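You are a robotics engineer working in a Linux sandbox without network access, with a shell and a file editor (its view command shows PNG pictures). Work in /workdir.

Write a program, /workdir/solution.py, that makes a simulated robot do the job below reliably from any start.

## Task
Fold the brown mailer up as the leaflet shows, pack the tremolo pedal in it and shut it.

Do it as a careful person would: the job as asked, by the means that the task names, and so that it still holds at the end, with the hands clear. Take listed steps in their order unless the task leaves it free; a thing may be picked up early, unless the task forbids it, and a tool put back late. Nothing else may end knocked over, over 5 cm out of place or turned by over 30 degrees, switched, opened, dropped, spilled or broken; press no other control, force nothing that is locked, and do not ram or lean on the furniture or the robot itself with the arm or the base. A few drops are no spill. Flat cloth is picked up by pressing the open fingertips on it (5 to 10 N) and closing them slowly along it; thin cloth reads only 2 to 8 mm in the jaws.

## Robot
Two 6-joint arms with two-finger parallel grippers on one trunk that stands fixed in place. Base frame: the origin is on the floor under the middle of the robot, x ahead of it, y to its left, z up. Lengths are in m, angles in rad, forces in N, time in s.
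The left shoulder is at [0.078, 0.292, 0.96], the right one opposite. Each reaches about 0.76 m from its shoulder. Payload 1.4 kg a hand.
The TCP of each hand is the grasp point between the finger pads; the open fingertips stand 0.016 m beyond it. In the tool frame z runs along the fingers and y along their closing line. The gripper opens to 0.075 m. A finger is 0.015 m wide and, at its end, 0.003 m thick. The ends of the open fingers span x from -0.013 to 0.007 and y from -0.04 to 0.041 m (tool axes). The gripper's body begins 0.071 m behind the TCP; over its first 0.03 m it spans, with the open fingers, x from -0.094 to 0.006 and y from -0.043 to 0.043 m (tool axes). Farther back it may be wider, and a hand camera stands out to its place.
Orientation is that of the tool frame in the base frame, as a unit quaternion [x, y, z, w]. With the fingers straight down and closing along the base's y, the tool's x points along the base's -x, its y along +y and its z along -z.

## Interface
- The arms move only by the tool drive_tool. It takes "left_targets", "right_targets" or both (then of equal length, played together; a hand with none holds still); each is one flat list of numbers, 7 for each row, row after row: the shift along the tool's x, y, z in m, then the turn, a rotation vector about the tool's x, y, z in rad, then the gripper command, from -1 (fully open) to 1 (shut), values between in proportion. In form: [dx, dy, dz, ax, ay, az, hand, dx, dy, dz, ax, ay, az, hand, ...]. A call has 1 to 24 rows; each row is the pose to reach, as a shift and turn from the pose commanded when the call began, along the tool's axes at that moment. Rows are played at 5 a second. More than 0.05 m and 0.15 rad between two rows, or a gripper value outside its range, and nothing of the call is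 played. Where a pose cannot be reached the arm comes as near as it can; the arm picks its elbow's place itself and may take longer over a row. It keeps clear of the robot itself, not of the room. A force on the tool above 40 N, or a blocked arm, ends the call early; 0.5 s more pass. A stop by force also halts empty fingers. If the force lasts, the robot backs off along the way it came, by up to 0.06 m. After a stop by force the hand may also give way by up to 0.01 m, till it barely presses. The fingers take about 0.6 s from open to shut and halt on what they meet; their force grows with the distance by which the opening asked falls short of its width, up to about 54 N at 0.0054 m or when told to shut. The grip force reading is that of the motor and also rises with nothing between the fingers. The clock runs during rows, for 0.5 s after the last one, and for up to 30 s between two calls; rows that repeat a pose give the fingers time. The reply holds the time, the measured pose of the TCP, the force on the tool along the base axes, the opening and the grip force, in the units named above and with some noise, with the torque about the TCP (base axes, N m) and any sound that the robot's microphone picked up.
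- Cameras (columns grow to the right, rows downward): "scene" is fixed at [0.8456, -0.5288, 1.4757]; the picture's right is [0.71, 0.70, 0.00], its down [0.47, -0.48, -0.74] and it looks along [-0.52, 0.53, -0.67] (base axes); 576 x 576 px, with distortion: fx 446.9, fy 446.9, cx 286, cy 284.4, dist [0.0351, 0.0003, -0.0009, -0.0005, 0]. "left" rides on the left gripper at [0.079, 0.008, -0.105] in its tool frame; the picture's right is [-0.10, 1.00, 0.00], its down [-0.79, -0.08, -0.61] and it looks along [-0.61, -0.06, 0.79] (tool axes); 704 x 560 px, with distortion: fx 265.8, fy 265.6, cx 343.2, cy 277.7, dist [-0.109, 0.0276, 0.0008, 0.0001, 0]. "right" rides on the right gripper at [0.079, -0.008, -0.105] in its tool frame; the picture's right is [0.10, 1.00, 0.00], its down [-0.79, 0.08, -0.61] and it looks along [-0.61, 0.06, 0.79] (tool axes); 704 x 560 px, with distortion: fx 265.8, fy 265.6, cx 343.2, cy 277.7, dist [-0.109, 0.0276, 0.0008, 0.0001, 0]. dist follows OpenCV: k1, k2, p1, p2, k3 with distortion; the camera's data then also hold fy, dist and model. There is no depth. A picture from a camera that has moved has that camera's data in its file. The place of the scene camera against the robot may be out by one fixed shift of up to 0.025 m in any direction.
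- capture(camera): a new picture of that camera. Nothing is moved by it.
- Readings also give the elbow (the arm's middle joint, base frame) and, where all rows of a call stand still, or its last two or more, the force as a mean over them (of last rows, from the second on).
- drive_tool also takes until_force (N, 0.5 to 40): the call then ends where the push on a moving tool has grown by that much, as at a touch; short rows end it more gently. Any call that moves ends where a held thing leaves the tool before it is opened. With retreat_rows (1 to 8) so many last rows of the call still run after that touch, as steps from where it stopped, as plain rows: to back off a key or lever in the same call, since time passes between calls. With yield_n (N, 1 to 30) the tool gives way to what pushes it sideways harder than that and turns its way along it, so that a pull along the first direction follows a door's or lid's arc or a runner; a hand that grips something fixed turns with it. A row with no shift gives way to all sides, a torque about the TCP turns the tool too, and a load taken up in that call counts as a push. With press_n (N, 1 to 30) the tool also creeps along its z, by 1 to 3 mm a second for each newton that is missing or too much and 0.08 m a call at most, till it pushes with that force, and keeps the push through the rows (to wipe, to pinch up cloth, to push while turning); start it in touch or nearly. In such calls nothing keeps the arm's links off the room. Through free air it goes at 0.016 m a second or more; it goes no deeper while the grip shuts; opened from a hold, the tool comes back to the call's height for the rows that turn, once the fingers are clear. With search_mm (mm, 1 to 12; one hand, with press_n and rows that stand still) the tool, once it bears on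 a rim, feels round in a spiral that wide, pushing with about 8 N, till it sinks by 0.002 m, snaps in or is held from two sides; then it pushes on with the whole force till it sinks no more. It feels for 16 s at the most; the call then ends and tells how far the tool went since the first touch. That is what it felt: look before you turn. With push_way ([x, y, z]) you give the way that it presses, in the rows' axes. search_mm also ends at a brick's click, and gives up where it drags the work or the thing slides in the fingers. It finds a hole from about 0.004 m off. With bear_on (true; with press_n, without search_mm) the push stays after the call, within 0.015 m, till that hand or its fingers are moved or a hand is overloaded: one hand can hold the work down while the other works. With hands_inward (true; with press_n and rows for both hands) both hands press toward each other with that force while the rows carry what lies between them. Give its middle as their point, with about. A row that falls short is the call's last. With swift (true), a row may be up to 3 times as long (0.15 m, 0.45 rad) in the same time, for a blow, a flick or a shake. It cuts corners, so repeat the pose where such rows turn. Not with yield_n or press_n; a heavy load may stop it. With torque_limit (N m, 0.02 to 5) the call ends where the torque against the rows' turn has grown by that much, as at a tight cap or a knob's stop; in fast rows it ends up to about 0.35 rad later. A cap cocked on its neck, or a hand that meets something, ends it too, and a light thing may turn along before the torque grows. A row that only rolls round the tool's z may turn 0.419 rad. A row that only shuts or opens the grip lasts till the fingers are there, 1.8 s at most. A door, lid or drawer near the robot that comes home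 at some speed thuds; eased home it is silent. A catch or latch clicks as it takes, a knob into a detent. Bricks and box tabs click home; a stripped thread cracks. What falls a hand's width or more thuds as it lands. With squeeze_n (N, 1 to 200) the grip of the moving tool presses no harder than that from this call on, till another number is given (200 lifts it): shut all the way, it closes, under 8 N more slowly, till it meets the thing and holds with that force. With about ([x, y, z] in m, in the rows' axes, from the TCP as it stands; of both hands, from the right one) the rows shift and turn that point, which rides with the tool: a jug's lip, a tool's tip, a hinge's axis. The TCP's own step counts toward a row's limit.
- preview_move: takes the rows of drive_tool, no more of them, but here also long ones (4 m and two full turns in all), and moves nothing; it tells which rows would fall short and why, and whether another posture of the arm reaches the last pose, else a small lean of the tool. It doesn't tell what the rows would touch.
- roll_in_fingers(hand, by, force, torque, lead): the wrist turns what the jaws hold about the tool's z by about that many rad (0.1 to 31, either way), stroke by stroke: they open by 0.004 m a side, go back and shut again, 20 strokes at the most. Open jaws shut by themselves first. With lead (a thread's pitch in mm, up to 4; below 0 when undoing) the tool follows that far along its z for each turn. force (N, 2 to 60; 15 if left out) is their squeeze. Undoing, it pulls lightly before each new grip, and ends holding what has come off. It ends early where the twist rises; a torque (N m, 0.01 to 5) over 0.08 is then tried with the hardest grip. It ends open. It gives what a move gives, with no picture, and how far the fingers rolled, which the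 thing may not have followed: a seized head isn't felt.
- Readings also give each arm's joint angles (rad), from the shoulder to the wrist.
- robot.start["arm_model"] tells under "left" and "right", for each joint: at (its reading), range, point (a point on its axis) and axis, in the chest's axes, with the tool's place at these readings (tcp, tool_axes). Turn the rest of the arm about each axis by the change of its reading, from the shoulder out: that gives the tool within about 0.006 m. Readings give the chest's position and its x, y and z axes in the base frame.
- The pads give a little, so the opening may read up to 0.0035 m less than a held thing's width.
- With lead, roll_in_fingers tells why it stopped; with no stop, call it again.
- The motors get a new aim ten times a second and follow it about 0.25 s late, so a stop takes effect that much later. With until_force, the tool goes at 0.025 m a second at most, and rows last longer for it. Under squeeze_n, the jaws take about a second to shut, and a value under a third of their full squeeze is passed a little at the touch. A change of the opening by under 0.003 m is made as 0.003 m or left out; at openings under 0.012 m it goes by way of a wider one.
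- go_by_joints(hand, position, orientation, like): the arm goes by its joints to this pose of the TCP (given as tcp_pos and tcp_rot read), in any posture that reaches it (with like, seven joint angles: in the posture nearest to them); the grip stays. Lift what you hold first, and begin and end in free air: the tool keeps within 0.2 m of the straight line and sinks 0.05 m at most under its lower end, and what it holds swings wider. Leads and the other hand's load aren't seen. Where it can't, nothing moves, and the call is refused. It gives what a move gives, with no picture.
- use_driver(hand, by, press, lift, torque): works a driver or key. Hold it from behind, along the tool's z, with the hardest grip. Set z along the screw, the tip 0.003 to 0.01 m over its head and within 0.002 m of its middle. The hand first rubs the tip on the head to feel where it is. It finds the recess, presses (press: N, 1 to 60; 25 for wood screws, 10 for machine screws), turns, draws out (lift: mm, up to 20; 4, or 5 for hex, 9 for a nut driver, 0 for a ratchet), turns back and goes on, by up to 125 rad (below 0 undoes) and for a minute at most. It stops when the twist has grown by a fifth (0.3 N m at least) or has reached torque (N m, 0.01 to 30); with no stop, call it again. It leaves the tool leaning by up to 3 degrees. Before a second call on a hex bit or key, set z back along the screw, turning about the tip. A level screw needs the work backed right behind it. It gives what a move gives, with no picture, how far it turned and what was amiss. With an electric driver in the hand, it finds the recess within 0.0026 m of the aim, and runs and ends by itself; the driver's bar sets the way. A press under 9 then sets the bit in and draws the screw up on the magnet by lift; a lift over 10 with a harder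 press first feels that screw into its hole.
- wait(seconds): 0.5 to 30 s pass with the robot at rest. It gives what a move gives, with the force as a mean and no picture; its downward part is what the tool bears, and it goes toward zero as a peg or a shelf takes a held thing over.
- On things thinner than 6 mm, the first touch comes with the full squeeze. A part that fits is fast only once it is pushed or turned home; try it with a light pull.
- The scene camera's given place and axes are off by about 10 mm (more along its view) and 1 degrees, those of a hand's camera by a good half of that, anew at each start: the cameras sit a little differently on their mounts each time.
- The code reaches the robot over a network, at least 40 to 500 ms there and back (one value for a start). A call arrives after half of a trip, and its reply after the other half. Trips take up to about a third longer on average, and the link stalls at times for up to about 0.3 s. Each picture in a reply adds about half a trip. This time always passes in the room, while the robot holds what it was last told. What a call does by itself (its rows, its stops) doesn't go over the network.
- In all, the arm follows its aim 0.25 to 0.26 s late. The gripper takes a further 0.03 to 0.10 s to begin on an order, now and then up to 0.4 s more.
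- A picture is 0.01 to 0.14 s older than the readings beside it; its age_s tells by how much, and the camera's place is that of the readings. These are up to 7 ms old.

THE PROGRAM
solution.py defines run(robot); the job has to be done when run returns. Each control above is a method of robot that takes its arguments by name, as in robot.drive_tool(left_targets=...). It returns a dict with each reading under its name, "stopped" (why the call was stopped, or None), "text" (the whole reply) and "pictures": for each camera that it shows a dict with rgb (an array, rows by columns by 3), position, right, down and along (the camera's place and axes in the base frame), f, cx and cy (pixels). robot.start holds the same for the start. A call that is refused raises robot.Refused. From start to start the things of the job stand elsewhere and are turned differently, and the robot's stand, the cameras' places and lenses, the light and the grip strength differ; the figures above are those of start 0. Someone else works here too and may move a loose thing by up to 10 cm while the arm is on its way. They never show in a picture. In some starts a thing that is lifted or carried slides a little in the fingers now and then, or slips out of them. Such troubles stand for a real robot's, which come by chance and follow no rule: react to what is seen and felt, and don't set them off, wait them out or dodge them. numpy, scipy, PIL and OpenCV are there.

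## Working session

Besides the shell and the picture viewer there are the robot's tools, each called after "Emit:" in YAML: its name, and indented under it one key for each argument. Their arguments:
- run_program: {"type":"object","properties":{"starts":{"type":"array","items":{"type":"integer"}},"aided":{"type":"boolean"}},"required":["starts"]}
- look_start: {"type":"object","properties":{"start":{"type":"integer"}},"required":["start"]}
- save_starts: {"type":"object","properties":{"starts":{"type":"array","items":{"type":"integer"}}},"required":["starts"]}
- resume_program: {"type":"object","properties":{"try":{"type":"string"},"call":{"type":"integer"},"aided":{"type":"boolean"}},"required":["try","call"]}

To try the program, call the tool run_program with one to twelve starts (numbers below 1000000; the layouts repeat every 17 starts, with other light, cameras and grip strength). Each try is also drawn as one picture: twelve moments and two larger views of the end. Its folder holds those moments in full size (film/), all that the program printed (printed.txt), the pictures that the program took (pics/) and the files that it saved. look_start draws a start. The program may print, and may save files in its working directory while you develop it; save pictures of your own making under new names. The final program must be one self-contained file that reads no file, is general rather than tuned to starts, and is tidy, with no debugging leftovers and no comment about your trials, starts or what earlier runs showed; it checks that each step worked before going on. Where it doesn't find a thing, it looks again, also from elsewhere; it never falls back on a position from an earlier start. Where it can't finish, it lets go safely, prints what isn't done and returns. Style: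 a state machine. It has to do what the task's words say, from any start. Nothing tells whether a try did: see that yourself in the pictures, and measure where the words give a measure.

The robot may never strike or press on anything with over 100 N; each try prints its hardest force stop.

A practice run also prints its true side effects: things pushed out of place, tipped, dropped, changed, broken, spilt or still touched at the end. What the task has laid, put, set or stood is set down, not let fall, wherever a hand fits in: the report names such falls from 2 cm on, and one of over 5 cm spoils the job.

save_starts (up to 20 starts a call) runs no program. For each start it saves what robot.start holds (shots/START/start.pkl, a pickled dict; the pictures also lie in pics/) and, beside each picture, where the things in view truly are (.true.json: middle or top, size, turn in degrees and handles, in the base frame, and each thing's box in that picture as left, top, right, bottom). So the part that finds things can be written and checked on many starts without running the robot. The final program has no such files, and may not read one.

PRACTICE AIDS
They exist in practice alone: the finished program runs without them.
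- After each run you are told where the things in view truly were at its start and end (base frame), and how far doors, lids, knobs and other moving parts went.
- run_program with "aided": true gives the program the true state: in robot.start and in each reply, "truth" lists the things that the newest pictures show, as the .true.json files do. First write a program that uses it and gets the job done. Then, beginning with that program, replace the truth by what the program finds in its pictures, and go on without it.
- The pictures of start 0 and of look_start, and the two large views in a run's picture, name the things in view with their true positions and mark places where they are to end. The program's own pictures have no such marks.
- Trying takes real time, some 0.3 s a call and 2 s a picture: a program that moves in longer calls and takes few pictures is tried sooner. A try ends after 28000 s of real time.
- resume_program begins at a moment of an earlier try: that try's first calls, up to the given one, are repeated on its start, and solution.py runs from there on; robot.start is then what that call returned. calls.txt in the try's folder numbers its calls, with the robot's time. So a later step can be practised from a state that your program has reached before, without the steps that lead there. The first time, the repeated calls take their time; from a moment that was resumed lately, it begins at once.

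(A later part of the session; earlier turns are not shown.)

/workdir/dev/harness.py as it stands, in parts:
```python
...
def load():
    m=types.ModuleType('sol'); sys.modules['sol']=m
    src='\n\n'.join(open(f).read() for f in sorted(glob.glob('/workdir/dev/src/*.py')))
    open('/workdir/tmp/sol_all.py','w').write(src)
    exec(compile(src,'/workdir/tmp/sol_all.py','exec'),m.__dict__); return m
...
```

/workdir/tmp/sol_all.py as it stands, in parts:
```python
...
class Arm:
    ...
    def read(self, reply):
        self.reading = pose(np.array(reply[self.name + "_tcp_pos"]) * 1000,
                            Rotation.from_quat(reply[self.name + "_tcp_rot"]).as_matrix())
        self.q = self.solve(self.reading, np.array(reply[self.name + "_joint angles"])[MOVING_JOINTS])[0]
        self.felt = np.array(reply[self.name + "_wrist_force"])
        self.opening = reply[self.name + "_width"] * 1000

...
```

```bash
cd /workdir; for s in 34 36 37 39 41 43 44 46 47 48 49 50; do echo "## $s"; awk '/== open way call/{f=1} /== back wall call|HITCH back/{f=0} f' runs/082_start$s/log.txt | grep -vE "^==|rest:" | cut -c1-110 | sed 's/raise_back//'; done
```

```text
## 34
94 press: R[-26,44,-3] F[3,-1,18] w0 
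95 : L[121,-138,25] F[1,0,1] w0 
96 : L[121,-64,40] F[1,-3,-2] w0 box[3,-4,-4,0,0] lw34 B29 L4
97 : L[9,-54,55] F[4,1,5] w0 box[4,-4,-4,0,0] lw20 B135 L-3
98 : R[-39,83,1] F[-2,0,12] w0 box[-8,-4,3,0,0] B131 L0
99 : L[-10,-56,35] F[3,-5,13] w0 box[-8,-4,3,0,0] lbe-22 B145 rbe-22
101 : L[9,-189,127] F[0,0,0] w0 box[-11,-3,4,0,0] lbe-17 B88 rbe-17
102 : R[-28,108,62] F[1,-1,-1] w0 box[-11,-3,4,0,0] 
   look#4 468 0.93 err [-0.1, -0.7, -0.0] lbe-17/-17 B89/88 rbe-17/-17 2.2s
## 36
194 press: R[-27,47,-3] F[3,-2,18] w0 
195 : L[121,-138,25] F[1,0,0] w0 
196 : L[120,-63,42] F[0,-2,-1] w0 box[2,-3,-4,0,0] B32 L4 lw33
197 : L[7,-53,54] F[4,0,6] w0 box[2,-4,-4,0,0] B135 L-2 lw24 rw-3
198 : R[-40,83,1] F[-3,1,12] w0 box[-8,-2,1,0,0] L0
199 : L[-9,-57,34] F[2,-4,13] w0 box[-8,-2,2,0,0] B145 lbe-21 rbe-21
201 : L[10,-188,128] F[0,-1,0] w0 box[-12,0,5,0,1] B88 lbe-16 rbe-16
202 : R[-29,108,61] F[0,0,-1] w0 box[-12,0,5,0,0] 
   look#12 542 0.95 err [-0.5, -0.4, -0.1] B88/88 lbe-16/-16 rbe-16/-16 2.5s
## 37
114 press: R[-29,49,-8] F[-4,2,23] w0 box[-2,-1,0,0,0] 
115 : L[120,-138,23] F[1,0,1] w0 box[-2,-1,0,0,0] 
116 : L[123,-63,42] F[1,-3,-1] w0 box[3,-5,-5,0,0] L4 B32 lw36
117 : L[7,-53,57] F[4,-1,6] w0 box[3,-5,-5,0,0] rw-3 L-3 B135 lw22
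118 : R[-41,86,-2] F[-5,2,13] w0 box[-2,-3,0,0,0] L2 rbe-3 lbe-3
119 : L[-10,-56,36] F[4,-3,15] w0 box[-2,-3,1,0,0] rw-7 L7 B147 rbe-26 lbe-26
121 : L[10,-189,128] F[1,1,0] w0 box[-4,-2,3,0,1] rw-1 L1 B91
122 : R[-28,108,59] F[1,-1,0] w0 box[-4,-2,3,0,0] 
   look#5 613 0.96 err [-0.0, 0.7, -0.3] B90/91 rbe-21/-25 lbe-25/-25 1.6s
## 39
127 press: R[-25,47,-3] F[1,-2,19] w0 
128 : L[122,-138,26] F[0,-1,1] w0 
129 : L[122,-63,43] F[0,-2,-1] w0 box[2,-3,-3,0,0] B32 L4 lw34
130 : L[8,-55,55] F[3,2,4] w0 box[2,-4,-4,0,0] B135 L-3 lw25
131 : R[-39,83,2] F[-2,2,12] w0 box[-10,-5,2,0,0] B129 L0
132 : L[-9,-57,35] F[2,-5,13] w0 box[-10,-5,2,0,0] B145 rbe-21 lbe-21
134 : L[11,-187,130] F[0,0,-1] w0 box[-12,-4,3,0,0] B87 rbe-14 lbe-14
135 : R[-30,108,59] F[0,0,-2] w0 box[-12,-4,3,0,1] 
   look#6 428 0.92 err [-0.2, -0.2, -0.4] B87/87 rbe-14/-14 lbe-14/-14 2.2s
## 41
106 press: R[-29,46,-7] F[-1,-1,22] w0 
107 : L[121,-138,25] F[-1,0,0] w0 
108 : L[123,-63,42] F[1,-5,-2] w0 box[2,-2,-3,0,0] B31 lw35 L3
109 : L[8,-54,54] F[2,-1,4] w0 box[2,-2,-3,0,0] B135 lw22 L-2
110 : R[-41,80,0] F[-5,3,16] w0 box[-18,-38,-2,0,0] B121 L0
111 : L[-27,-70,12] F[1,0,1] w0 box[-18,-38,-2,0,0] B71
113 : L[9,-187,129] F[1,0,0] w0 box[-17,-38,-2,0,0] B53
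114 : R[-29,108,58] F[0,1,-3] w0 box[-7,-69,-5,17,48] lw17
   look#5 FAILED 189 0.35
## 43
128 press: R[-29,45,-4] F[0,-1,20] w0 box[-2,0,-1,0,0] 
129 : L[122,-137,26] F[0,0,1] w0 box[-2,0,-1,0,0] 
130 : L[122,-62,43] F[2,-3,-2] w0 box[2,-2,-4,0,0] lw33 B32 L4
131 : L[9,-52,56] F[4,0,5] w0 box[3,-4,-5,0,0] lw22 B135 L-3
132 : R[-41,83,1] F[-3,1,14] w0 box[-11,-3,2,0,0] B130 L0
133 : L[-11,-55,36] F[3,-5,14] w0 box[-11,-3,2,0,0] lbe-20 B145 rbe-20
135 : L[11,-187,128] F[1,0,-1] w0 box[-13,-2,3,0,0] lbe-16 B88 rbe-16
136 : R[-29,108,61] F[1,0,-1] w0 box[-13,-2,3,0,0] 
   look#6 493 0.97 err [-0.1, -1.4, 0.4] lbe-15/-16 B88/88 rbe-15/-16 2.0s
## 44
145 press: R[-29,46,-5] F[2,0,19] w0 box[-2,1,0,0,0] 
146 : L[121,-139,24] F[1,0,1] w0 box[-2,1,0,0,0] 
147 : L[126,-61,44] F[1,-4,-1] w0 box[5,-5,-5,0,0] L4 lw38 B30
148 : L[11,-52,56] F[3,1,5] w0 box[5,-5,-5,0,0] L-3 lw20 B135 rw-3
149 : R[-39,84,1] F[-1,0,11] w0 box[-2,-3,0,0,0] L1
150 : L[-6,-56,36] F[3,-2,12] w0 box[-2,-3,0,0,0] B146 lbe-23 rbe-23
152 : L[10,-188,129] F[-1,0,-1] w0 box[-7,-1,2,0,0] B88 lbe-17 rbe-17
153 : R[-30,109,63] F[1,0,-1] w0 box[-7,-1,2,0,0] 
   look#7 579 0.98 err [0.1, -0.5, 0.3] B88/88 lbe-17/-17 rbe-17/-17 1.9s
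## 46
196 press: R[-29,42,-3] F[-1,0,22] w0 box[-2,-1,0,0,0] 
197 : L[121,-139,25] F[-1,0,1] w0 box[-2,-1,0,0,0] 
198 : L[122,-62,42] F[1,-3,-2] w0 box[3,-4,-4,0,0] B31 L4 lw33
199 : L[9,-53,56] F[4,2,5] w0 box[3,-5,-4,0,0] B135 L-3 lw20
200 : R[-40,81,2] F[-4,2,15] w0 box[-10,-5,2,0,0] B130 L0
201 : L[-11,-57,35] F[2,-3,14] w0 box[-10,-5,2,0,0] B145 rbe-21 lbe-21
203 : L[11,-188,130] F[-1,0,0] w0 box[-12,-4,4,0,0] B87 rbe-15 lbe-15
204 : R[-30,109,57] F[0,0,-1] w0 box[-12,-4,4,0,0] 
   look#14 566 0.96 err [-0.2, 0.0, -0.4] B87/87 rbe-15/-15 lbe-15/-15 1.5s
## 47
99 press: R[-30,45,-6] F[2,-1,20] w0 box[-2,0,0,0,0] 
100 : L[121,-139,24] F[1,0,1] w0 box[-2,0,0,0,0] 
101 : L[122,-63,43] F[2,-4,-1] w0 box[2,-4,-4,0,0] lw33 B31 L4
102 : L[9,-54,54] F[4,0,5] w0 box[3,-4,-5,0,0] lw21 B135 L-4
103 : R[-42,83,0] F[-5,2,16] w0 box[-5,-5,0,0,0] L0
104 : L[-6,-56,35] F[2,-6,14] w0 box[-6,-5,0,0,0] lbe-23 B146 rbe-23
106 : L[10,-188,130] F[1,0,0] w0 box[-11,-2,4,0,0] B89
107 : R[-28,111,59] F[0,0,-1] w0 box[-11,-2,4,0,0] 
   look#4 530 0.95 err [0.3, -0.9, -0.0] lbe-21/-21 B89/89 rbe-19/-21 1.5s
## 48
129 press: R[-28,46,-5] F[1,0,20] w0 box[-2,1,0,0,0] 
130 : L[121,-139,25] F[0,1,2] w0 box[-2,1,0,0,0] 
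131 : L[123,-61,42] F[0,-3,-1] w0 box[3,-4,-5,0,0] B32 lw33 L3
132 : L[9,-52,56] F[4,0,5] w0 box[4,-4,-5,0,0] B135 lw20 L-3 rw-3
133 : R[-39,84,0] F[0,-1,10] w0 box[-11,-2,3,0,0] B130 L0
134 : L[-12,-57,35] F[1,-3,14] w0 box[-11,-2,3,0,0] lbe-20 B145 rbe-20
136 : L[10,-188,128] F[2,0,0] w0 box[-13,-1,5,0,0] lbe-14 B87 rbe-14
137 : R[-29,110,60] F[1,0,-1] w0 box[-13,-1,5,0,0] 
   look#8 563 0.97 err [0.2, -0.2, -0.3] lbe-14/-14 B87/87 rbe-14/-14 1.9s
## 49
72 press: R[-28,48,-8] F[0,0,20] w0 box[-2,0,-1,0,0] 
73 : L[122,-139,26] F[1,1,1] w0 box[-2,0,-1,0,0] 
74 : L[122,-63,41] F[0,-3,-2] w0 box[2,-3,-4,0,0] B29 lw34 L4
75 : L[8,-54,56] F[4,2,5] w0 box[2,-4,-5,0,0] B135 lw20 L-4
76 : R[-41,84,-1] F[0,0,10] w0 box[-6,-3,0,0,0] L0
77 : L[-7,-56,36] F[3,-4,14] w0 box[-6,-3,1,0,0] lbe-22 B146 rbe-22
79 : L[10,-187,129] F[1,0,0] w0 box[-12,0,4,0,0] lbe-19 B89 rbe-19
80 : R[-28,109,60] F[1,-1,-2] w0 box[-12,0,4,0,0] 
   look#3 600 0.99 err [-0.1, -0.4, 0.7] lbe-19/-19 B89/89 rbe-18/-19 1.9s
## 50
128 press: R[-27,43,-2] F[0,0,20] w0 
129 : L[120,-139,23] F[1,0,1] w0 
130 : L[123,-62,42] F[1,-3,-1] w0 box[5,-4,-5,0,0] B31 L4 lw33
131 : L[10,-52,57] F[5,-1,7] w0 box[5,-4,-5,0,0] B135 L-4 lw20 rw-3
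132 : R[-38,81,3] F[-6,3,16] w0 box[-5,-5,0,0,0] lbe-3 L1 rbe-3
133 : L[-7,-55,36] F[4,-3,12] w0 box[-5,-5,0,0,0] B146 lbe-24 rbe-24
135 : L[9,-187,128] F[0,0,-1] w0 box[-6,-4,2,0,0] B89 lbe-20 rbe-20
136 : R[-29,109,59] F[1,0,-2] w0 box[-6,-4,2,0,0] 
   look#6 587 0.97 err [-0.5, -0.9, -0.7] B89/89 lbe-20/-20 rbe-20/-20 2.4s
```

```bash
cd /workdir; ls runs/082_start41 runs/082_start41/film; sed -n '106,116p' runs/082_start41/calls.txt | cut -c1-200
```

```text
runs/082_start41:
calls.txt
film
film.png
log.txt
looks.pkl
pedals.pkl
pics
printed.txt
solution.py
texts.txt
trace.pkl

runs/082_start41/film:
00_0s.png
01_23s.png
02_53s.png
03_71s.png
04_100s.png
05_124s.png
06_160s.png
07_207s.png
08_238s.png
09_268s.png
10_315s.png
11_368s.png
106 183.1 s drive_tool
107 184.4 s drive_tool
108 188.9 s drive_tool
109 193.2 s drive_tool
110 196.9 s drive_tool
111 198.4 s drive_tool
112 207.0 s wait
113 211.9 s drive_tool
114 214.0 s drive_tool
115 219.2 s drive_tool
116 219.3 s capture
```

```bash
cd /workdir; awk '/== left ears call/{f=1} f' runs/082_start44/log.txt | grep -vE "withdraw|rest:|take_view" | cut -c1-170 | head -62
```

```text
== left ears call 279 t=573 wall=2170 lw-3 B88 lbe167 rbe89 ro90 rt82 rfe89 ri98 F90 lfe93
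280 hold_front: g58 R[-51,42,29] F[-1,3,23] w2 box[0,-2,0,0,1] 
281 get_under: L[-14,-218,8] F[0,1,0] w40 box[0,-2,0,0,1] 
282 get_under: L[-14,-219,-1] F[0,1,10] w40 box[0,-2,0,0,1] 
283 get_under: L[-18,-201,10] F[-1,0,0] w40 box[0,-2,0,0,1] lo3
284 raise_side: L[-16,-192,6] F[0,-1,0] w40 box[0,-2,0,0,1] 
285 raise_side: g58 L[-15,-176,22] F[-1,1,1] w2 box[1,-2,-1,0,0] lt13 li15
286 raise_side: g58 L[-16,-146,40] F[-1,-6,5] w2 box[1,-2,-1,0,1] lbe95 lo0 lt68 li10
287 raise_side: g58 L[-17,-136,32] F[0,4,9] w2 box[1,-2,-1,0,1] lt26 li89
288 raise_side: g57 L[-16,-108,85] F[-1,-2,-1] w2 box[1,-2,-1,0,1] lo52 li28
289 raise_side: L[-16,-187,107] F[0,0,0] w30 box[1,-2,-1,0,1] lt29 li35
   look#20 320 0.95 err [-0.4, 0.3, -0.1] lbe91/95 lo21/23 lt47/29 li18/35 rt85/82 1.2s
== left side up call 292 t=603 wall=2295 lw-3 B89 lbe95 rbe89 lo23 lt29 ro90 li35 rt82 rfe89 ri98 F91 lfe93
293 hold_front: g59 R[-48,38,32] F[-1,5,18] w2 lo23
295 roll_side: L[-6,-154,32] F[0,1,-1] w0 lo33
297 roll_side: L[-4,-53,18] F[-2,0,1] w32 B91 lbe92 lo88 lt54 li101
298 roll_side: L[-3,-70,11] F[1,1,1] w17 lt60 li112 lfe90
299 seat_side: L[-4,-79,16] F[0,3,0] w17 
300 seat_side: g27 L[-5,-81,16] F[0,-1,0] w8 li120
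301 seat_side: g26 L[-6,-82,13] F[-3,-1,17] w9 
302 seat_side: g26 L[-8,-84,8] F[-5,-1,27] w9 
303 seat_side: g26 L[-4,-83,13] F[-10,-3,21] w9 
304 seat_side: L[-4,-83,8] F[0,1,2] w20 li114
305 seat_side: L[-5,-82,16] F[0,0,0] w17 lt57 li119
306 seat_side: g16 L[-5,-82,17] F[-1,0,0] w9 
307 seat_side: g17 L[-6,-83,14] F[-3,0,17] w9 lt60
308 seat_side: g18 L[-7,-83,8] F[-5,-1,25] w9 
309 seat_side: g19 L[-11,-85,2] F[-3,0,24] w9 lt66 li114
310 seat_side: g17 L[-4,-82,6] F[0,0,7] w9 
311 seat_side: L[-5,-85,6] F[0,-1,3] w20 
312 seat_side: L[-23,-173,107] F[2,0,0] w26 lo52 lt36 li71
!!!! HITCH left side locked the side did not click home
   look#21 407 0.96 err [0.1, -0.1, 0.5] lo51/52 lt40/36 li61/71 rt85/82 1.8s
== recovered call 323 t=659 wall=2466 lw-3 B91 lbe89 rbe89 lo52 lt36 ro90 li71 rt82 rfe89 ri98 F91 lfe89
== left side up call 324 t=660 wall=2468 lw-3 B91 lbe89 rbe89 lo52 lt36 ro90 li71 rt82 rfe89 ri98 F91 lfe89
325 hold_front: R[-47,87,109] F[1,0,-1] w44 
326 hold_front: R[-49,34,36] F[-2,1,1] w44 
327 hold_front: g58 R[-49,36,33] F[-1,3,16] w2 
   look#22 282 0.99 err [0.2, -0.8, 0.4] lt40/36 li61/71 rt85/82 0.8s
331 roll_side: L[-3,-150,35] F[1,-1,0] w0 
333 roll_side: L[-2,-52,21] F[-1,-2,1] w32 lo90 lt51 li102
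334 roll_side: L[-2,-69,15] F[0,0,1] w17 lt56 li115
335 seat_side: L[-2,-79,19] F[1,2,-1] w17 
336 seat_side: g23 L[-3,-82,19] F[0,0,0] w9 li121
337 seat_side: g23 L[-4,-82,16] F[-3,-1,14] w9 lt60
338 seat_side: g23 L[-6,-84,12] F[-5,-2,26] w9 
339 seat_side: g23 L[-3,-83,16] F[-8,-3,22] w9 li118
340 seat_side: L[-3,-80,12] F[-1,0,1] w20 li113
341 seat_side: L[-3,-79,18] F[1,1,-2] w17 lt56
342 seat_side: g11 L[-3,-82,18] F[1,1,0] w9 lt60 li120
343 seat_side: g12 L[-4,-83,16] F[-3,-1,15] w9 
344 seat_side: g13 L[-5,-83,10] F[-1,0,16] w9 
345 seat_side: g13 L[-7,-84,4] F[0,0,19] w9 lt72 li108
346 seat_side: g12 L[-3,-81,8] F[-1,0,2] w9 
347 seat_side: L[-4,-81,7] F[1,0,0] w20 
348 seat_side: L[-18,-170,110] F[1,1,0] w26 lo52 lt39 li72
!!!! HITCH left side locked the side did not click home
   look#23 408 0.94 err [-0.2, -0.0, 0.3] lo51/52 lt41/39 li60/72 rt85/81 1.7s
== recovered call 357 t=723 wall=2680 lw-3 B91 lbe89 rbe89 lo52 lt39 ro90 li72 rt81 rfe89 ri98 F91 lfe89
== left side up call 358 t=724 wall=2682 lw-3 B91 lbe89 rbe89 lo52 lt39 ro90 li72 rt81 rfe89 ri98 F91 lfe89
359 hold_front: R[-47,87,109] F[2,0,0] w44 
360 hold_front: R[-48,34,37] F[-1,1,0] w44 
```

```bash
cd /workdir; cat > /tmp/s1.py <<'E'
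import sys,pickle,glob,re
sys.path.insert(0,'/workdir/dev')
from harness import *
for run in sys.argv[1:]:
  for d in sorted(glob.glob('/workdir/runs/%s*'%run)):
    try: arms,tr=pickle.load(open(d+'/trace.pkl','rb'))
    except Exception as e: continue
    clicks={int(m.split()[0]) for m in re.split(r'\n(?=\d+ )',open(d+'/texts.txt').read()) if 'click' in m and m.split()[0].isdigit()}
    line=None; prev=0; last=None
    for t in tr:
        if t['tag'] in('raise_side','roll_side','seat_side'):
            n=list(t['rows'])[0]; s=1 if n=='left' else -1
            if (t['tag']=='raise_side' and last not in('raise_side',)) or (t['tag']=='roll_side' and line and 'S' in line):
                if line: print(line)
                line=d[-7:]+' '+n[0]+' '
            if t['tag']!=last: line+=' |'+t['tag'][:2].upper()[0 if t['tag']!='roll_side' else 1]
            a=t['a1']; ck='*' if any(prev<c<=t['call'] for c in clicks) else ''
            line+=' %d/%d%s'%(a['top',s],a['inner',s],ck)
            last=t['tag']
        elif t['tag'] in('get_under',): last=None
        prev=t['call']
    if line: print(line)
E
python3 /tmp/s1.py 082 | sed -E 's/\|R [-0-9/]+ [-0-9/]+/|R/'
```

```text
start34 r  |R 66/7 59/54 27/19 33/23 |O 32/23 98/50 69/108 |S 69/108 69/110 69/110 80/99* 82/98 82/97 82/96 82/96
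start34 l  |R 67/8 61/53 28/18 34/24 |O 33/23 98/52 74/98 |S 74/97 68/111 71/108 81/98* 83/97 83/96 84/94 84/94
start36 r  |R 64/8 62/50 28/18 33/22 |O 33/22 98/50 72/99 |S 73/99 69/110 80/99* 83/97 83/97 82/96 82/96
start36 l  |R 66/9 48/65 27/23 32/28 |O 31/28 88/64 74/96 |S 74/96 70/109 80/100* 80/100 80/100 79/99 79/99
start37 r  |R 61/8 77/36 27/12 37/15 |O 36/15 99/47 80/84 |S 75/94 70/109 70/109 71/108 72/107 73/105 74/104 76/104 77/103 81/98* 83/97 84/96 83/95 83/95
start37 l  |R 70/8 26/89 27/27 29/35 |O 29/35 66/86 69/103 |S 67/106 68/111 68/111 69/110 69/110 67/108 65/111 65/114 66/113 73/107 77/102 78/102 76/103 75/104 75/104 74/106 74/105 76/104 77/102 76/102 76/102 75/104 75/104 80/99* 81/99 81/98 80/98 80/98
start39 r  |R 63/6 78/36 30/11 38/14 |O 37/14 98/50 77/102 |S 77/101 78/101 80/99* 81/99 81/99 81/98 81/98
start39 l  |R 69/8 50/64 32/22 33/27 |O 33/27 92/60 72/99 |S 73/97 68/111 71/109 81/99* 82/98 82/97 82/96 82/96
start43 r  |R 63/8 63/50 28/18 34/22 |O 33/22 98/49 75/93 |S 75/96 69/110 80/100* 83/97 83/97 82/96 82/96
start43 l  |R 69/8 43/71 29/23 31/29 |O 31/29 84/68 72/102 |S 71/101 71/109 71/108 80/100* 80/99 81/99 80/99 80/99
start44 r  |R 62/6 86/26 31/8 42/9 |O 41/9 98/48 74/97 |S 74/97 69/110 69/110 69/110 70/109 71/108 73/99 72/98 68/111 77/102 81/98* 82/98 82/98 81/97 81/97
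start44 l  |R 67/10 26/88 27/27 28/35 |O 29/35 54/101 59/112 |S 58/113 59/120 60/119 60/118 61/117 60/114 56/118 59/120 60/119 61/117 65/114 66/113 66/113 35/71
start44 l  |O 35/71 50/102 56/114 |S 55/115 58/120 59/119 60/118 62/117 57/113 55/115 59/120 60/119 61/117 72/108 72/107 69/109 39/71
start44 l  |O 39/71 53/98 59/111 |S 57/111 61/118 62/117 65/114 65/114 65/114 62/112 58/112 61/118 61/118 61/118 62/117 59/111 39/71
start46 r  |R 64/8 50/64 26/22 31/27 |O 30/27 88/62 71/100 |S 72/100 71/108 71/108 72/107 73/106 73/105 73/105 75/104 76/104 80/99* 81/98 81/98 80/98 80/98
start46 l  |R 68/8 48/66 29/22 32/28 |O 32/28 88/64 70/102 |S 72/100 68/112 74/106 80/100* 80/99 80/99 79/99 79/99
start47 r  |R 64/7 88/25 32/7 44/8 |O 43/8 98/51 75/92 |S 74/97 68/111 72/107 82/98* 87/93 87/93 86/92 86/92
start47 l  |R 67/8 53/61 29/22 33/26 |O 32/26 95/57 71/100 |S 72/100 69/111 79/100* 82/98 82/98 81/97 81/97
start48 r  |R 64/7 65/48 27/16 34/20 |O 34/20 98/50 73/97 |S 73/98 73/106 80/100* 82/98 82/98 81/97 81/97
start48 l  |R 66/8 58/56 28/19 33/24 |O 32/24 98/53 73/100 |S 73/98 68/111 79/101 80/100* 80/99 80/99 80/99 80/99
start49 r  |R 62/7 75/38 29/13 37/16 |O 36/16 98/47 80/84 |S 79/87 79/87 79/88 77/90 73/98 68/111 71/99 73/97 69/110 69/111 69/110 70/109 71/108 72/106 73/105 74/104 76/104 76/103 80/100* 80/99 80/99 80/99
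start49 l  |R 65/7 83/30 33/10 41/12 |O 40/12 98/49 76/91 |S 75/95 69/110 81/98* 85/94 85/94 85/94 85/94
start50 r  |R 63/7 65/48 27/16 34/20 |O 33/20 97/52 75/92 |S 75/95 68/111 78/102 82/98* 83/97 83/97 82/96 82/96
start50 l  |R 65/8 75/38 30/13 37/15 |O 36/15 98/50 77/101 |S 77/101 80/99* 80/99 80/99 80/98 80/98
```

```bash
cd /workdir; cat dev/geo.py | head -60; ls runs/082_start44/film; cat /tmp/g1.py | head -40
```

```text
"offline collision model (mm)"
from util import *
from lib0 import Kin,inv,pose,joints,read_pose
from scipy.spatial import ConvexHull
def th(z): return np.interp(-z,[-16,0,10,30,55],[2.5,5,7,14,23])
def cyl(a,b,r,n=10):
    a,b=np.array(a,float),np.array(b,float); d=(b-a)/np.linalg.norm(b-a); e=np.cross(d,[.3,.5,.8]); e/=np.linalg.norm(e); f=np.cross(d,e)
    t=np.arange(n)*2*np.pi/n; c=r*(np.cos(t)[:,None]*e+np.sin(t)[:,None]*f); return np.vstack([a+c,b+c])
def hand(w):
    "convex pieces in the tool frame"
    P={}
    for s in (1,-1):
        for k,poly in enumerate(([(6.5,16),(-5,16),(-20,0),(-40,-20),(10,-20)],[(-40,-20),(10,-20),(15,-55),(-90,-55),(-90,-46),(-60,-36)])):
            P['f%d%d'%(s,k)]=np.array([(x,s*(w/2+t*th(z)),z) for x,z in poly for t in (0,1)])
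    y=max(43,w/2+25); P['plate']=np.array([(x,b*y,z) for x in (-94,6) for b in (1,-1) for z in (-55,-85)])
    P['cyl']=cyl((-44,0,-85),(-44,0,-150),30); P['stalk']=cyl((-15,0,-135),(80,0,-118),9); P['cam']=cyl((79,0,-105),(95,0,-126),20)
    return P
def arm(k,q,w):
    T,Pj,A=k.fk(q,True); Pj=Pj*1000
    P={n:v@T[:3,:3].T+T[:3,3]*1000 for n,v in hand(w).items()}
    z=T[:3,2]; c6=T[:3,3]*1000+T[:3,:3]@[-44,0,0]
    c5=Pj[4]+A[4]*((c6-Pj[4])@A[4]); c4=Pj[3]+A[3]*((c5-Pj[3])@A[3]); d=(c5-c4)/np.linalg.norm(c5-c4)
    P['m6']=cyl(c6-z*150,c5-z*5,32); P['m5']=cyl(c5-A[4]*20,c5-A[4]*88,30)
    P['m4']=cyl(c4-A[3]*40,c4+A[3]*40,32); c3=Pj[2]+A[2]*((c4-Pj[2])@A[2]); P['fore']=cyl(c4,c3,33)
    return P,(c3,c4,c5,c6)
if __name__=='__main__':
    ims=[]
    for i,h in ((15,'right'),(1,'left'),(2,'right')):
        s,_=load_start(i); k=Kin(s['arm_model'][h]); q=joints(s,h); P,C=arm(k,q,75); p=s['pictures']['scene']
        T,Pj,A=k.fk(q,True)
        if i==15: print(np.round((Pj-T[:3,3])@T[:3,:3]*1000),np.round(A@T[:3,:3],2),k.rng,np.round((np.array(C)-T[:3,3]*1000)@T[:3,:3]))
        im=cv2.resize((255*(p['rgb']/255.)**0.6).astype(np.uint8),None,fx=1.2,fy=1.2)
        for n,v in P.items():
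            x=proj(p,cam_T(p),v/1000)*1.2; cv2.polylines(im,[cv2.convexHull(x.astype(np.int32))],True,(255,0,0))
        ims.append(im)
    Image.fromarray(np.hstack(ims)).save('../tmp/a.png')
00_0s.png
01_27s.png
02_75s.png
03_115s.png
04_168s.png
05_269s.png
06_369s.png
07_503s.png
08_564s.png
09_601s.png
10_704s.png
11_787s.png
"margins of the early strokes against the blank's place"
import sys,io,re,contextlib; sys.path.insert(0,'/workdir/dev')
from clear import *
os.chdir('/workdir/tmp')
S.require=lambda *a:None
def margins(place,steps,card=False,keys=r'j\d|body|leaflet|miss|L\.|elbow'):
    j=make(Fake(15),cls=Dev,cal=None); j.verbose=False; j.look=lambda *a,**k:None
    j.rawbox=j.tbox=j.box=S.flat_pose(*place); j.ttilt=(0,0); j.mailer.update(S.pose_state(j.tbox)); j.tang={}; j.rest()
    for side,name,*ang in steps:
        j.side=side
        if ang: j.mailer.update(ang[0])
        getattr(j,name)()
    b=io.StringIO()
    with contextlib.redirect_stdout(b): check(j.arms,j.trace,card=card)
    W={}
    for l in b.getvalue().split('\n'):
        if not l: continue
        c,tag,rest=l.split(' ',2)
        for it in rest.split('; '):
            k,v=it.rsplit(' ',1)
            if re.search(keys,k): W[tag+':'+k]=min(W.get(tag+':'+k,99),int(v))
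    dev=max(np.linalg.norm((r[0]@S.TIP)[:3,3]-r[2][:3,3]) for t in j.trace for rows in t['rows'].values() for r in rows)
    return 'dev%.0f '%dev+'; '.join('%s %d'%kv for kv in W.items())
if __name__=='__main__':
  for place in eval(sys.argv[1]):
    print(place,margins(place,eval(sys.argv[2])))
```

View /workdir/start0/pics/000_left.png

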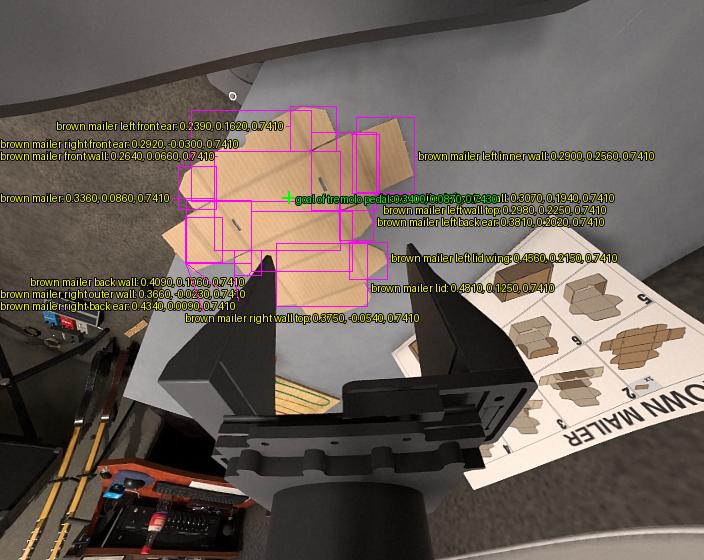

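```bash
cd /workdir; cat > /tmp/s2.py <<'E'
import sys,pickle,glob,re
import numpy as np
for d in sorted(glob.glob('/workdir/runs/%s*'%sys.argv[1])):
    L=pickle.load(open(d+'/looks.pkl','rb'))
    print(d[-7:],' '.join('(%d,%d,%d)'%(l['found']['x']-390,l['found']['y']-55,l['found']['turn']-9) for l in L if l['tag']=='place_blank'))
E
python3 /tmp/s2.py 082; awk '/== clear pedal call/{f=1} f' runs/082_start46/log.txt | grep -E "slide|look" | sed -n '22,48p' | cut -c1-170
```

```text
start34 (-57,36,7) (-14,11,1) (0,4,0)
start36 (-8,61,318) (-19,36,-38) (-49,24,-30) (-57,21,-23) (-47,16,-19) (-33,10,-13) (-20,7,-8) (-5,3,-3) (-6,3,-3) (-1,2,-1)
start37 (-129,93,48) (-68,55,30) (-1,11,6) (3,5,2)
start39 (21,140,328) (0,52,-22) (-15,11,-8) (-5,6,-4) (-2,5,-3)
start41 (-72,-18,24) (-19,-3,7) (-10,0,4) (-6,0,3)
start43 (-63,91,42) (-2,20,10) (2,9,4) (2,5,2)
start44 (-83,47,65) (-42,27,43) (-6,4,12) (-8,-3,8) (1,0,3)
start46 (-105,14,431) (-58,7,51) (-33,0,39) (-7,-2,16) (-18,-12,13) (-14,-9,9) (-6,-5,5) (-2,-3,3) (-2,-3,3) (-1,-2,3) (0,-2,2) (0,-1,2)
start47 (-58,86,19) (-1,13,2) (1,4,0)
start48 (-40,-26,49) (-25,-25,40) (-3,-8,13) (-2,-5,8) (0,-3,6) (0,-1,5) (3,-1,4)
start49 (-15,-3,0) (-3,-1,-1)
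start50 (-123,19,53) (-69,12,34) (-9,4,8) (1,4,3) (2,3,2)
54 slide_blan: R[450,-24,3] F[1,3,8] w0 L[453,186,3] F[-6,2,11] w0 box[-8,-1,14,0,0] 
55 slide_blan: R[450,-23,3] F[0,3,8] w0 L[453,186,3] F[-6,2,11] w0 box[-8,-1,14,0,0] 
56 slide_blan: R[447,-21,73] F[1,-1,0] w0 L[454,186,71] F[2,-1,0] w0 box[-8,-1,14,0,1] 
   look#2 476 0.99 err [1.7, -0.9, 0.3]  0.8s
60 slide_blan: R[458,-2,50] F[0,-1,1] w0 L[329,175,48] F[1,1,-1] w0 box[-35,4,39,0,1] 
61 slide_blan: R[455,-4,3] F[-2,-1,15] w0 L[328,175,4] F[1,-1,11] w0 box[-35,4,39,0,0] 
62 slide_blan: R[454,-9,3] F[-2,3,13] w0 L[331,178,3] F[-5,-1,10] w0 box[-35,4,39,0,0] 
63 slide_blan: R[455,-15,3] F[0,4,12] w0 L[359,180,4] F[-5,0,9] w0 box[-30,4,36,0,0] 
64 slide_blan: R[454,-25,3] F[1,6,11] w0 L[383,179,4] F[-5,1,9] w0 box[-25,3,32,0,0] 
65 slide_blan: R[451,-37,3] F[1,6,8] w0 L[400,176,4] F[-6,0,9] w0 box[-22,0,28,0,0] 
66 slide_blan: R[447,-44,3] F[3,6,9] w0 L[409,175,3] F[-6,0,9] w0 box[-19,-1,25,0,0] 
67 slide_blan: R[442,-52,2] F[2,5,10] w0 L[427,172,3] F[-5,0,10] w0 box[-15,-1,21,0,0] 
68 slide_blan: R[436,-57,2] F[2,4,10] w0 L[445,166,3] F[-6,-1,9] w0 box[-11,-2,17,0,0] 
69 slide_blan: R[435,-57,2] F[3,3,9] w0 L[446,166,3] F[-7,-1,10] w0 box[-11,-2,17,0,0] 
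70 slide_blan: R[435,-57,2] F[3,4,11] w0 L[446,165,3] F[-6,-1,10] w0 box[-11,-2,17,0,0] 
71 slide_blan: R[431,-55,72] F[1,0,0] w0 L[448,166,71] F[0,0,0] w0 box[-10,-1,16,0,1] 
   look#3 540 0.99 err [1.4, -0.7, 0.1]  1.0s
75 slide_blan: R[452,-38,49] F[-1,0,0] w0 L[337,211,47] F[1,0,-1] w0 box[-10,-1,16,0,1] 
76 slide_blan: R[451,-40,2] F[-1,-2,7] w0 L[336,210,4] F[0,0,8] w0 box[-10,-1,16,0,1] 
77 slide_blan: R[449,-42,2] F[2,3,14] w0 L[339,214,3] F[-5,-1,9] w0 box[-10,-1,16,0,1] 
78 slide_blan: R[447,-44,1] F[3,4,13] w0 L[398,215,2] F[-1,1,1] w0 box[-7,0,14,0,1] 
79 slide_blan: R[441,-48,1] F[4,4,14] w0 L[399,217,1] F[-1,-2,6] w0 box[-11,-3,14,0,0] 
80 slide_blan: R[431,-56,1] F[4,4,8] w0 L[397,217,1] F[1,-3,6] w0 box[-19,-8,13,0,0] 
81 slide_blan: R[428,-58,1] F[4,4,15] w0 L[397,217,1] F[2,-4,9] w0 box[-22,-9,13,0,0] 
82 slide_blan: R[431,-55,71] F[-1,0,-1] w0 L[392,219,71] F[0,0,-1] w0 box[-22,-9,13,0,1] 
   look#4 548 0.99 err [1.9, -0.8, 0.0]  1.1s
86 slide_blan: R[459,-94,49] F[0,0,-1] w0 L[336,203,47] F[-1,-1,-1] w0 box[-22,-9,13,0,1] 
```

```bash
cd /workdir; for s in 34 43 36 47 50; do echo "## $s"; awk '/== start front wall call/{f=1} /== front wall call|HITCH front/{f=0} f' runs/082_start$s/log.txt | grep -vE "^==|rest:" | cut -c1-150 | sed 's/raise_fron//'; done; grep -B3 -A16 "passed its limit" runs/082_start34/texts.txt | cut -c1-160
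```

```text
## 34
119 : L[-1,70,97] F[0,0,-1] w0 
120 press: L[23,44,0] F[-2,1,25] w0 
121 : R[-102,-71,92] F[1,0,1] w0 
122 : R[-91,-35,23] F[-1,-2,0] w0 L[26,45,1] F[-1,0,23] w0 
123 : R[-19,-38,40] F[0,-1,4] w0 F131
124 : L[29,43,3] F[0,0,13] w0 
   !! stopped in row 5 (left hand): the force on the tool passed its limit at 40 N (the readings are from after the stop); the commanded pose is now t
## 43
156 : L[-1,71,99] F[1,-1,0] w0 
157 press: L[24,48,0] F[-3,1,25] w0 
158 : R[-103,-74,90] F[0,0,-1] w0 
159 : R[-92,-39,22] F[0,-1,1] w0 L[27,47,2] F[0,-1,24] w0 
160 : R[-20,-40,40] F[-2,-1,3] w0 F131
161 : L[29,45,4] F[0,0,15] w0 
   !! stopped in row 5 (left hand): the force on the tool passed its limit at 40 N (the readings are from after the stop); the commanded pose is now t
## 36
222 : L[-1,71,100] F[1,0,0] w0 
223 press: L[23,51,-1] F[-2,0,24] w0 
224 : R[-104,-75,90] F[0,-1,0] w0 
225 : R[-92,-39,23] F[-1,-1,0] w0 L[26,48,1] F[-1,0,23] w0 
226 : R[-20,-40,41] F[-2,0,4] w0 F128
227 : L[28,47,2] F[1,0,12] w0 
228 : R[-9,-40,27] F[-9,-5,14] w0 box[5,0,1,0,0] F147 lfe-26 rfe-26
230 : R[-85,-59,80] F[1,0,-1] w0 box[5,0,1,0,0] F87 lfe-14 rfe-14
231 : L[27,46,2] F[0,1,11] w0 box[5,0,1,0,0] 
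232 let_go: L[9,63,85] F[2,0,-1] w0 box[5,0,1,0,0] 
233 take_view: R[-30,-161,111] F[0,0,1] w0 L[-29,161,111] F[0,0,1] w0 box[5,0,1,0,0] 
   look#14 365 0.87 err [-0.0, 0.5, -0.0] F88/87 lfe-13/-14 rfe-13/-14 1.5s
## 47
124 : L[0,69,99] F[1,-1,0] w0 
125 press: L[23,47,0] F[-4,0,26] w0 
126 : R[-103,-73,89] F[0,0,0] w0 
127 : R[-93,-36,23] F[0,0,0] w0 L[26,46,2] F[0,-1,23] w0 B72
128 : R[-21,-39,40] F[-2,1,4] w0 F129
129 : L[29,43,4] F[0,0,14] w0 
130 : R[-7,-38,26] F[-7,-6,15] w0 box[6,-1,1,0,0] lfe-28 F147 rfe-28
132 : R[-86,-57,81] F[0,0,-1] w0 box[7,-1,2,0,0] lfe-19 F88 rfe-19
133 : L[29,44,4] F[-1,0,14] w0 box[7,-1,2,0,0] 
134 let_go: L[9,63,83] F[1,-1,0] w0 box[7,-1,2,0,0] 
135 take_view: R[-29,-160,108] F[-2,-1,0] w0 L[-30,160,109] F[-1,-1,0] w0 box[7,-1,2,0,0] 
   look#6 391 0.94 err [-0.7, 0.4, -0.3] lfe-18/-19 F89/88 rfe-17/-19 2.1s
## 50
153 : L[-2,69,97] F[0,0,-1] w0 
154 press: L[22,46,-1] F[-3,1,25] w0 
155 : R[-103,-73,90] F[1,0,1] w0 
156 : R[-91,-36,22] F[-1,-1,0] w0 L[25,45,1] F[0,0,23] w0 
157 : R[-20,-38,40] F[-2,0,4] w0 F132
158 : L[28,43,3] F[0,0,16] w0 
159 : R[-8,-37,28] F[-10,-7,16] w0 box[6,0,3,0,0] rfe-29 F148 lfe-29
161 : R[-84,-58,80] F[-1,0,-1] w0 box[6,1,3,0,0] rfe-21 F89 lfe-21
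162 : L[28,44,3] F[-1,1,17] w0 box[6,1,3,0,0] 
163 let_go: L[8,61,84] F[2,-1,-1] w0 box[6,1,3,0,0] 
164 take_view: R[-30,-159,110] F[-2,-1,0] w0 L[-30,159,108] F[-1,0,0] w0 box[6,1,3,0,0] 
   look#8 425 0.93 err [0.2, -0.1, -0.6] rfe-19/-21 F89/89 lfe-19/-21 2.3s
chest position: [-0.0, 0.0, 0.9599]
chest axes: [[1.0, 0.0, 0.0001], [0.0, 1.0, 0.0], [-0.0001, 0.0, 1.0]]
stops so far: 1, the hardest at 40 N
stopped in row 5 (left hand): the force on the tool passed its limit at 40 N (the readings are from after the stop); the commanded pose is now the measured one
126 time: 260.8
left_tcp_pos: [0.4225, 0.1163, 0.7628]
left_tcp_rot: [0.634, 0.749, -0.09, 0.167]
left_wrist_force: [0.2, 0.4, 4.9]
left_moment: [0.04, 0.0, 0.03]
left_width: 0.0
left_grasp_force: 38.5
left_joint angles: [0.449, 0.632, 0.0, 1.913, 0.312, 1.312, -0.92]
left_elbow: [0.218, 0.224, 1.1731]
right_tcp_pos: [0.3855, 0.0255, 0.7792]
right_tcp_rot: [0.764, -0.419, 0.055, -0.488]
right_wrist_force: [-2.1, -0.6, 1.5]
right_moment: [-0.02, -0.02, 0.01]
right_width: 0.0
right_grasp_force: 41.4
right_joint angles: [0.84, 0.705, 0.0, 2.405, -0.991, 1.471, -1.243]
```

```bash
cd /workdir; awk '/== change hands call/{f=1} /== left ears call/{f=0} f' runs/082_start50/log.txt | grep -vE "withdraw|rest:|take_view" | cut -c1-170 | head -24; echo; for s in 48 49; do awk '/== free box call/{f=1} /== pack pedal call/{f=0} f' runs/082_start$s/log.txt | grep -E "pedal|grasp" | cut -c1-150; done
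```

```text
== change hands call 232 t=513 wall=1879 rfe89 B89 lbe-15 lw20 F90 rt83 ro90 ri96 rbe89 lfe-20
233 hold_front: R[-47,86,110] F[1,-1,0] w44 box[1,2,0,0,0] 
234 hold_front: R[-48,34,35] F[-1,0,1] w44 box[1,2,0,0,0] 
235 hold_front: g59 R[-49,37,32] F[0,0,17] w2 box[1,2,0,0,0] 
   look#16 274 0.95 err [-1.1, -1.3, -0.4]  0.9s
238 flatten_wi: L[-8,-152,107] F[1,0,0] w0 
239 flatten_wi: L[-1,-163,96] F[1,-1,0] w0 L-2 lw-3
   look#17 321 0.91 err [-0.3, -0.2, -0.4] lw-30/-3 1.3s
242 fold_ear: L[-78,-142,57] F[1,0,0] w0 
243 fold_ear: L[-19,-81,14] F[0,-2,2] w0 lfe111
244 fold_ear: L[-2,-154,56] F[0,0,-1] w0 lfe56
245 fold_ear: L[65,-143,29] F[-2,0,0] w0 
246 fold_ear: L[12,-78,14] F[1,-1,0] w0 lbe98
247 fold_ear: L[-1,-152,57] F[0,0,0] w0 lbe49
248 set_ears: L[-3,-142,37] F[0,0,0] w44 
   !! stopped in row 15 (right hand): the force on the tool passed its limit at 40 N (the readings are from after the stop); the commanded pose is now the measured one
!!!! HITCH left ears stopped in row 15 (right hand): the force on the tool passed its limit at 40 N (the readings are from after the stop); the commanded pose is now the 
   look#18 433 0.84 err [0.1, 0.1, -0.1] B89/88 lbe86/83 lw-29/-3 lfe91/84 1.9s
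== recovered call 260 t=583 wall=2142 rfe89 B88 lbe83 lw-3 F90 rt83 ro90 ri97 rbe89 lfe84
261 hold_front: R[-46,87,109] F[0,-1,-1] w44 
262 hold_front: R[-48,35,36] F[-2,1,1] w44 
263 hold_front: g59 R[-49,37,32] F[-1,3,16] w2 
   look#19 280 0.85 err [-0.4, -0.0, -0.1] lbe86/83 lw-29/-3 lfe91/84 0.8s
266 fold_ear: L[-76,-140,60] F[2,1,-1] w0 

297 pedal_in_b: R[-15,-77,133] F[0,0,1] w22 
299 pedal_in_b: R[-20,-171,119] F[1,1,0] w22 
300 find_pedal: R[500,-140,191] F[-1,0,0] w0 
   pedal True true [0.632, -0.157, 0.756] 57.0 tilt 0 err [6.8, 4.8, -0.2]
   grasp -32 (32, 0)
302 take_pedal: R[0,-39,90] F[-2,-1,-1] w72 
   pedal True true [0.632, -0.157, 0.756] 57.0 tilt 0 err [2.8, 1.4, 0.2]
   grasp -31 (32, 0)
304 take_pedal: R[-1,-39,85] F[3,2,0] w72 
   pedal True true [0.632, -0.157, 0.756] 57.0 tilt 0 err [2.1, 2.6, 0.3]
   grasp -31 (32, 0)
306 take_pedal: R[-1,-39,87] F[3,3,0] w72 
   pedal True true [0.632, -0.157, 0.756] 57.0 tilt 0 err [1.4, 3.7, 0.5]
   grasp -31 (32, 0)
308 take_pedal: R[0,-39,89] F[-3,-2,0] w72 
   pedal True true [0.632, -0.157, 0.756] 57.0 tilt 0 err [0.1, 3.5, 0.7]
!!!! HITCH pack pedal the pedal does not lie still
319 pedal_in_b: R[-15,-76,134] F[0,1,0] w0 
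321 pedal_in_b: R[-20,-171,119] F[1,0,0] w0 
322 find_pedal: R[500,-139,191] F[-2,0,-1] w0 
   pedal True true [0.632, -0.157, 0.756] 57.0 tilt 0 err [6.2, 5.2, -1.0]
   grasp -33 (32, 0)
324 take_pedal: R[0,-39,90] F[1,0,0] w72 
   pedal True true [0.632, -0.157, 0.756] 57.0 tilt 0 err [2.8, 2.1, 0.3]
   grasp -31 (32, 0)
326 take_pedal: R[1,-39,87] F[2,1,0] w72 
   pedal True true [0.632, -0.157, 0.756] 57.0 tilt 0 err [2.5, 2.0, 0.4]
   grasp -31 (32, 0)
328 take_pedal: R[0,-39,87] F[0,-1,1] w72 
   pedal True true [0.632, -0.157, 0.756] 57.0 tilt 0 err [2.8, 2.4, 0.3]
330 take_pedal: R[-1,-26,66] F[-2,-1,0] w72 
331 take_pedal: R[-1,0,20] F[-1,-1,1] w72 
332 take_pedal: g58 R[0,0,21] F[2,1,4] w44 
338 pedal_in_b: R[-15,-74,134] F[1,-1,-2] w51 box[3,-2,2,0,0] 
340 pedal_in_b: R[-21,-171,119] F[-1,0,-1] w51 box[3,-2,2,0,0] 
266 pedal_in_b: R[-15,-76,133] F[-1,0,0] w22 
268 pedal_in_b: R[-21,-171,119] F[1,0,-1] w22 
269 find_pedal: R[500,-139,191] F[-2,-1,-1] w0 
   pedal True true [0.605, -0.161, 0.756] 73.0 tilt 0 err [6.1, 1.8, -0.1]
   grasp -17 (32, 0)
271 take_pedal: R[1,-40,90] F[-3,-1,0] w72 
   pedal True true [0.605, -0.161, 0.756] 73.0 tilt 0 err [2.4, 3.4, -0.1]
   grasp -17 (32, 0)
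273 take_pedal: R[0,-41,86] F[3,1,0] w72 
   pedal True true [0.605, -0.161, 0.756] 73.0 tilt 0 err [1.7, 5.9, -0.0]
   grasp -17 (32, 0)
275 take_pedal: R[-1,-40,86] F[1,0,1] w72 
   pedal True true [0.605, -0.161, 0.756] 73.0 tilt 0 err [1.8, 5.9, 0.2]
   grasp -17 (32, 0)
277 take_pedal: R[-1,-40,86] F[2,1,1] w72 
   pedal True true [0.605, -0.161, 0.756] 73.0 tilt 0 err [1.8, 5.6, 0.1]
!!!! HITCH pack pedal the pedal does not lie still
288 pedal_in_b: R[-16,-76,133] F[1,1,0] w0 
290 pedal_in_b: R[-22,-172,118] F[1,0,-1] w0 
291 find_pedal: R[500,-139,190] F[-2,0,-1] w0 
   pedal True true [0.605, -0.161, 0.756] 73.0 tilt 0 err [6.2, 1.4, -0.3]
   grasp -18 (32, 0)
293 take_pedal: R[1,-38,91] F[-1,-1,0] w72 
   pedal True true [0.605, -0.161, 0.756] 73.0 tilt 0 err [2.8, 3.3, -0.1]
   grasp -17 (32, 0)
295 take_pedal: R[-1,-40,87] F[2,0,0] w72 
   pedal True true [0.605, -0.161, 0.756] 73.0 tilt 0 err [2.1, 5.6, 0.1]
297 take_pedal: R[0,-26,66] F[2,1,0] w72 
298 take_pedal: R[-1,0,21] F[0,0,1] w72 
299 take_pedal: g52 R[0,0,21] F[1,0,1] w44 
305 pedal_in_b: R[-16,-76,134] F[1,0,0] w51 box[2,-2,0,0,0] 
307 pedal_in_b: R[-20,-171,118] F[2,1,-1] w51 box[2,-2,0,0,0] 
```

```bash
cd /workdir; for s in 49 37 44 46; do echo "## $s"; awk '/== right side up call/{f=1} /== right side locked call/{f=0} f' runs/082_start$s/log.txt | grep -E "seat_side|click|roll_side" | cut -c1-110 | sed -E 's/ box\[[^]]*\]//; s/seat_side://' | tail -n +3; done
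```

```text
## 49
153 roll_side: g20 R[3,-67,22] F[-4,-3,15] w19 rfe96 rt81 ri84
154  g6 R[4,-78,24] F[1,-2,3] w18 rfe93 ri88
155  g6 R[4,-78,24] F[1,0,3] w18 
156  g7 R[2,-78,19] F[-2,0,13] w18 
157  g10 R[1,-78,13] F[-1,-1,19] w19 rt78
158  g8 R[-5,-79,2] F[2,0,15] w17 rfe89 rbe90 rt74 ri98
159  g7 R[-2,-81,7] F[1,0,-4] w9 rt69 ri111
160  R[-2,-78,8] F[0,0,-1] w20 ri100
161  R[-3,-79,19] F[-1,-1,-2] w17 rt73
162  g31 R[-4,-81,19] F[1,-1,-2] w9 rt69 ri111
163  g30 R[-5,-81,16] F[-1,-2,10] w9 
164  g31 R[-5,-82,13] F[-4,-2,25] w9 
165  g32 R[-9,-85,6] F[-5,-3,30] w9 
166  g31 R[-3,-83,14] F[-7,-3,18] w9 rt72 ri108
167  R[-2,-81,10] F[-1,-1,1] w20 
168  R[-20,-169,111] F[1,1,-1] w26 ri106
!!!! HITCH right side locked the side did not click home
185  R[-2,-81,22] F[0,0,0] w17 
186  g25 R[-2,-82,22] F[1,0,4] w9 
187  g25 R[-4,-81,19] F[-4,-1,18] w9 
   !! heard: click
188  g25 R[-5,-83,14] F[-6,-2,27] w9 rt80 ri100
189  g26 R[-2,-83,18] F[-9,-4,20] w9 
190  R[-1,-80,14] F[0,0,0] w20 
191  R[-17,-169,111] F[2,1,0] w26 
## 37
195 roll_side: g21 R[1,-64,20] F[-3,-3,12] w19 rt81 ri85
197  R[-1,-76,20] F[2,0,0] w17 rbe89 rt76 ri95 rfe89
198  g31 R[-1,-78,20] F[2,0,0] w9 rt70 ri110
199  g31 R[-3,-79,18] F[-3,-1,18] w9 
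200  g31 R[-4,-82,13] F[-5,-2,26] w9 
201  g32 R[-1,-80,18] F[-7,-2,17] w9 
202  R[-3,-81,12] F[0,0,0] w20 rt74 ri105
203  R[-4,-79,18] F[0,0,-1] w17 
204  g17 R[-4,-79,19] F[1,1,1] w9 
205  g17 R[-5,-80,16] F[-5,-1,14] w9 rt77
   !! heard: click
206  g19 R[-5,-81,12] F[-5,-1,25] w9 rt82 ri99
207  g19 R[-9,-84,3] F[-4,-2,25] w9 
208  g17 R[-3,-79,10] F[-4,-2,7] w9 rt84 ri96
209  R[-3,-79,10] F[1,1,0] w20 
210  R[-18,-171,109] F[1,1,-1] w26 
## 44
228 roll_side: R[-2,-69,16] F[0,-1,3] w17 rbe89 rt74 rfe89 ri97
229  R[-2,-79,18] F[2,1,0] w17 
230  g35 R[-3,-81,18] F[0,0,-1] w9 rt69 ri111
231  g34 R[-5,-81,15] F[0,-1,13] w9 
232  g35 R[-6,-82,13] F[-6,-2,25] w9 
233  g35 R[-11,-86,6] F[-4,-1,30] w9 
234  g35 R[-3,-82,14] F[-7,-3,21] w9 
235  R[-2,-80,10] F[1,0,2] w20 rt73 ri99
236  R[-3,-79,19] F[0,2,-1] w17 
237  g10 R[-3,-81,19] F[0,0,0] w9 rt69 ri111
238  g11 R[-5,-82,15] F[-4,-2,13] w9 rt77 ri103
   !! heard: click
239  g12 R[-6,-82,9] F[-1,0,15] w9 rt82 ri98
240  g11 R[-8,-82,2] F[0,0,20] w9 
241  g11 R[-4,-80,7] F[-2,-2,0] w9 
242  R[-3,-82,7] F[0,0,0] w20 
243  R[-19,-169,107] F[2,1,-1] w26 
## 46
282 roll_side: g5 R[2,-67,18] F[-2,-2,6] w16 rt72 ri101
283  R[0,-78,19] F[1,1,0] w18 rbe89 rfe89
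284  g28 R[-1,-78,19] F[0,1,0] w9 ri109
285  g27 R[-3,-79,15] F[0,0,14] w9 
286  g28 R[-4,-80,12] F[-4,-1,26] w9 
287  g28 R[-1,-80,15] F[-5,-1,11] w9 
288  R[-3,-81,12] F[-1,0,1] w20 ri105
289  R[-5,-81,17] F[0,-1,0] w17 
290  g16 R[-3,-80,18] F[0,2,0] w9 rt76
291  g16 R[-6,-79,15] F[-2,0,12] w9 
   !! heard: click
292  g16 R[-7,-79,9] F[-3,0,18] w9 rt81 ri100
293  g16 R[-9,-80,1] F[-1,1,19] w9 
294  g16 R[-4,-79,7] F[-1,-2,2] w9 
295  R[-3,-81,8] F[-1,-1,0] w20 
296  R[-20,-169,108] F[2,1,0] w26 
```

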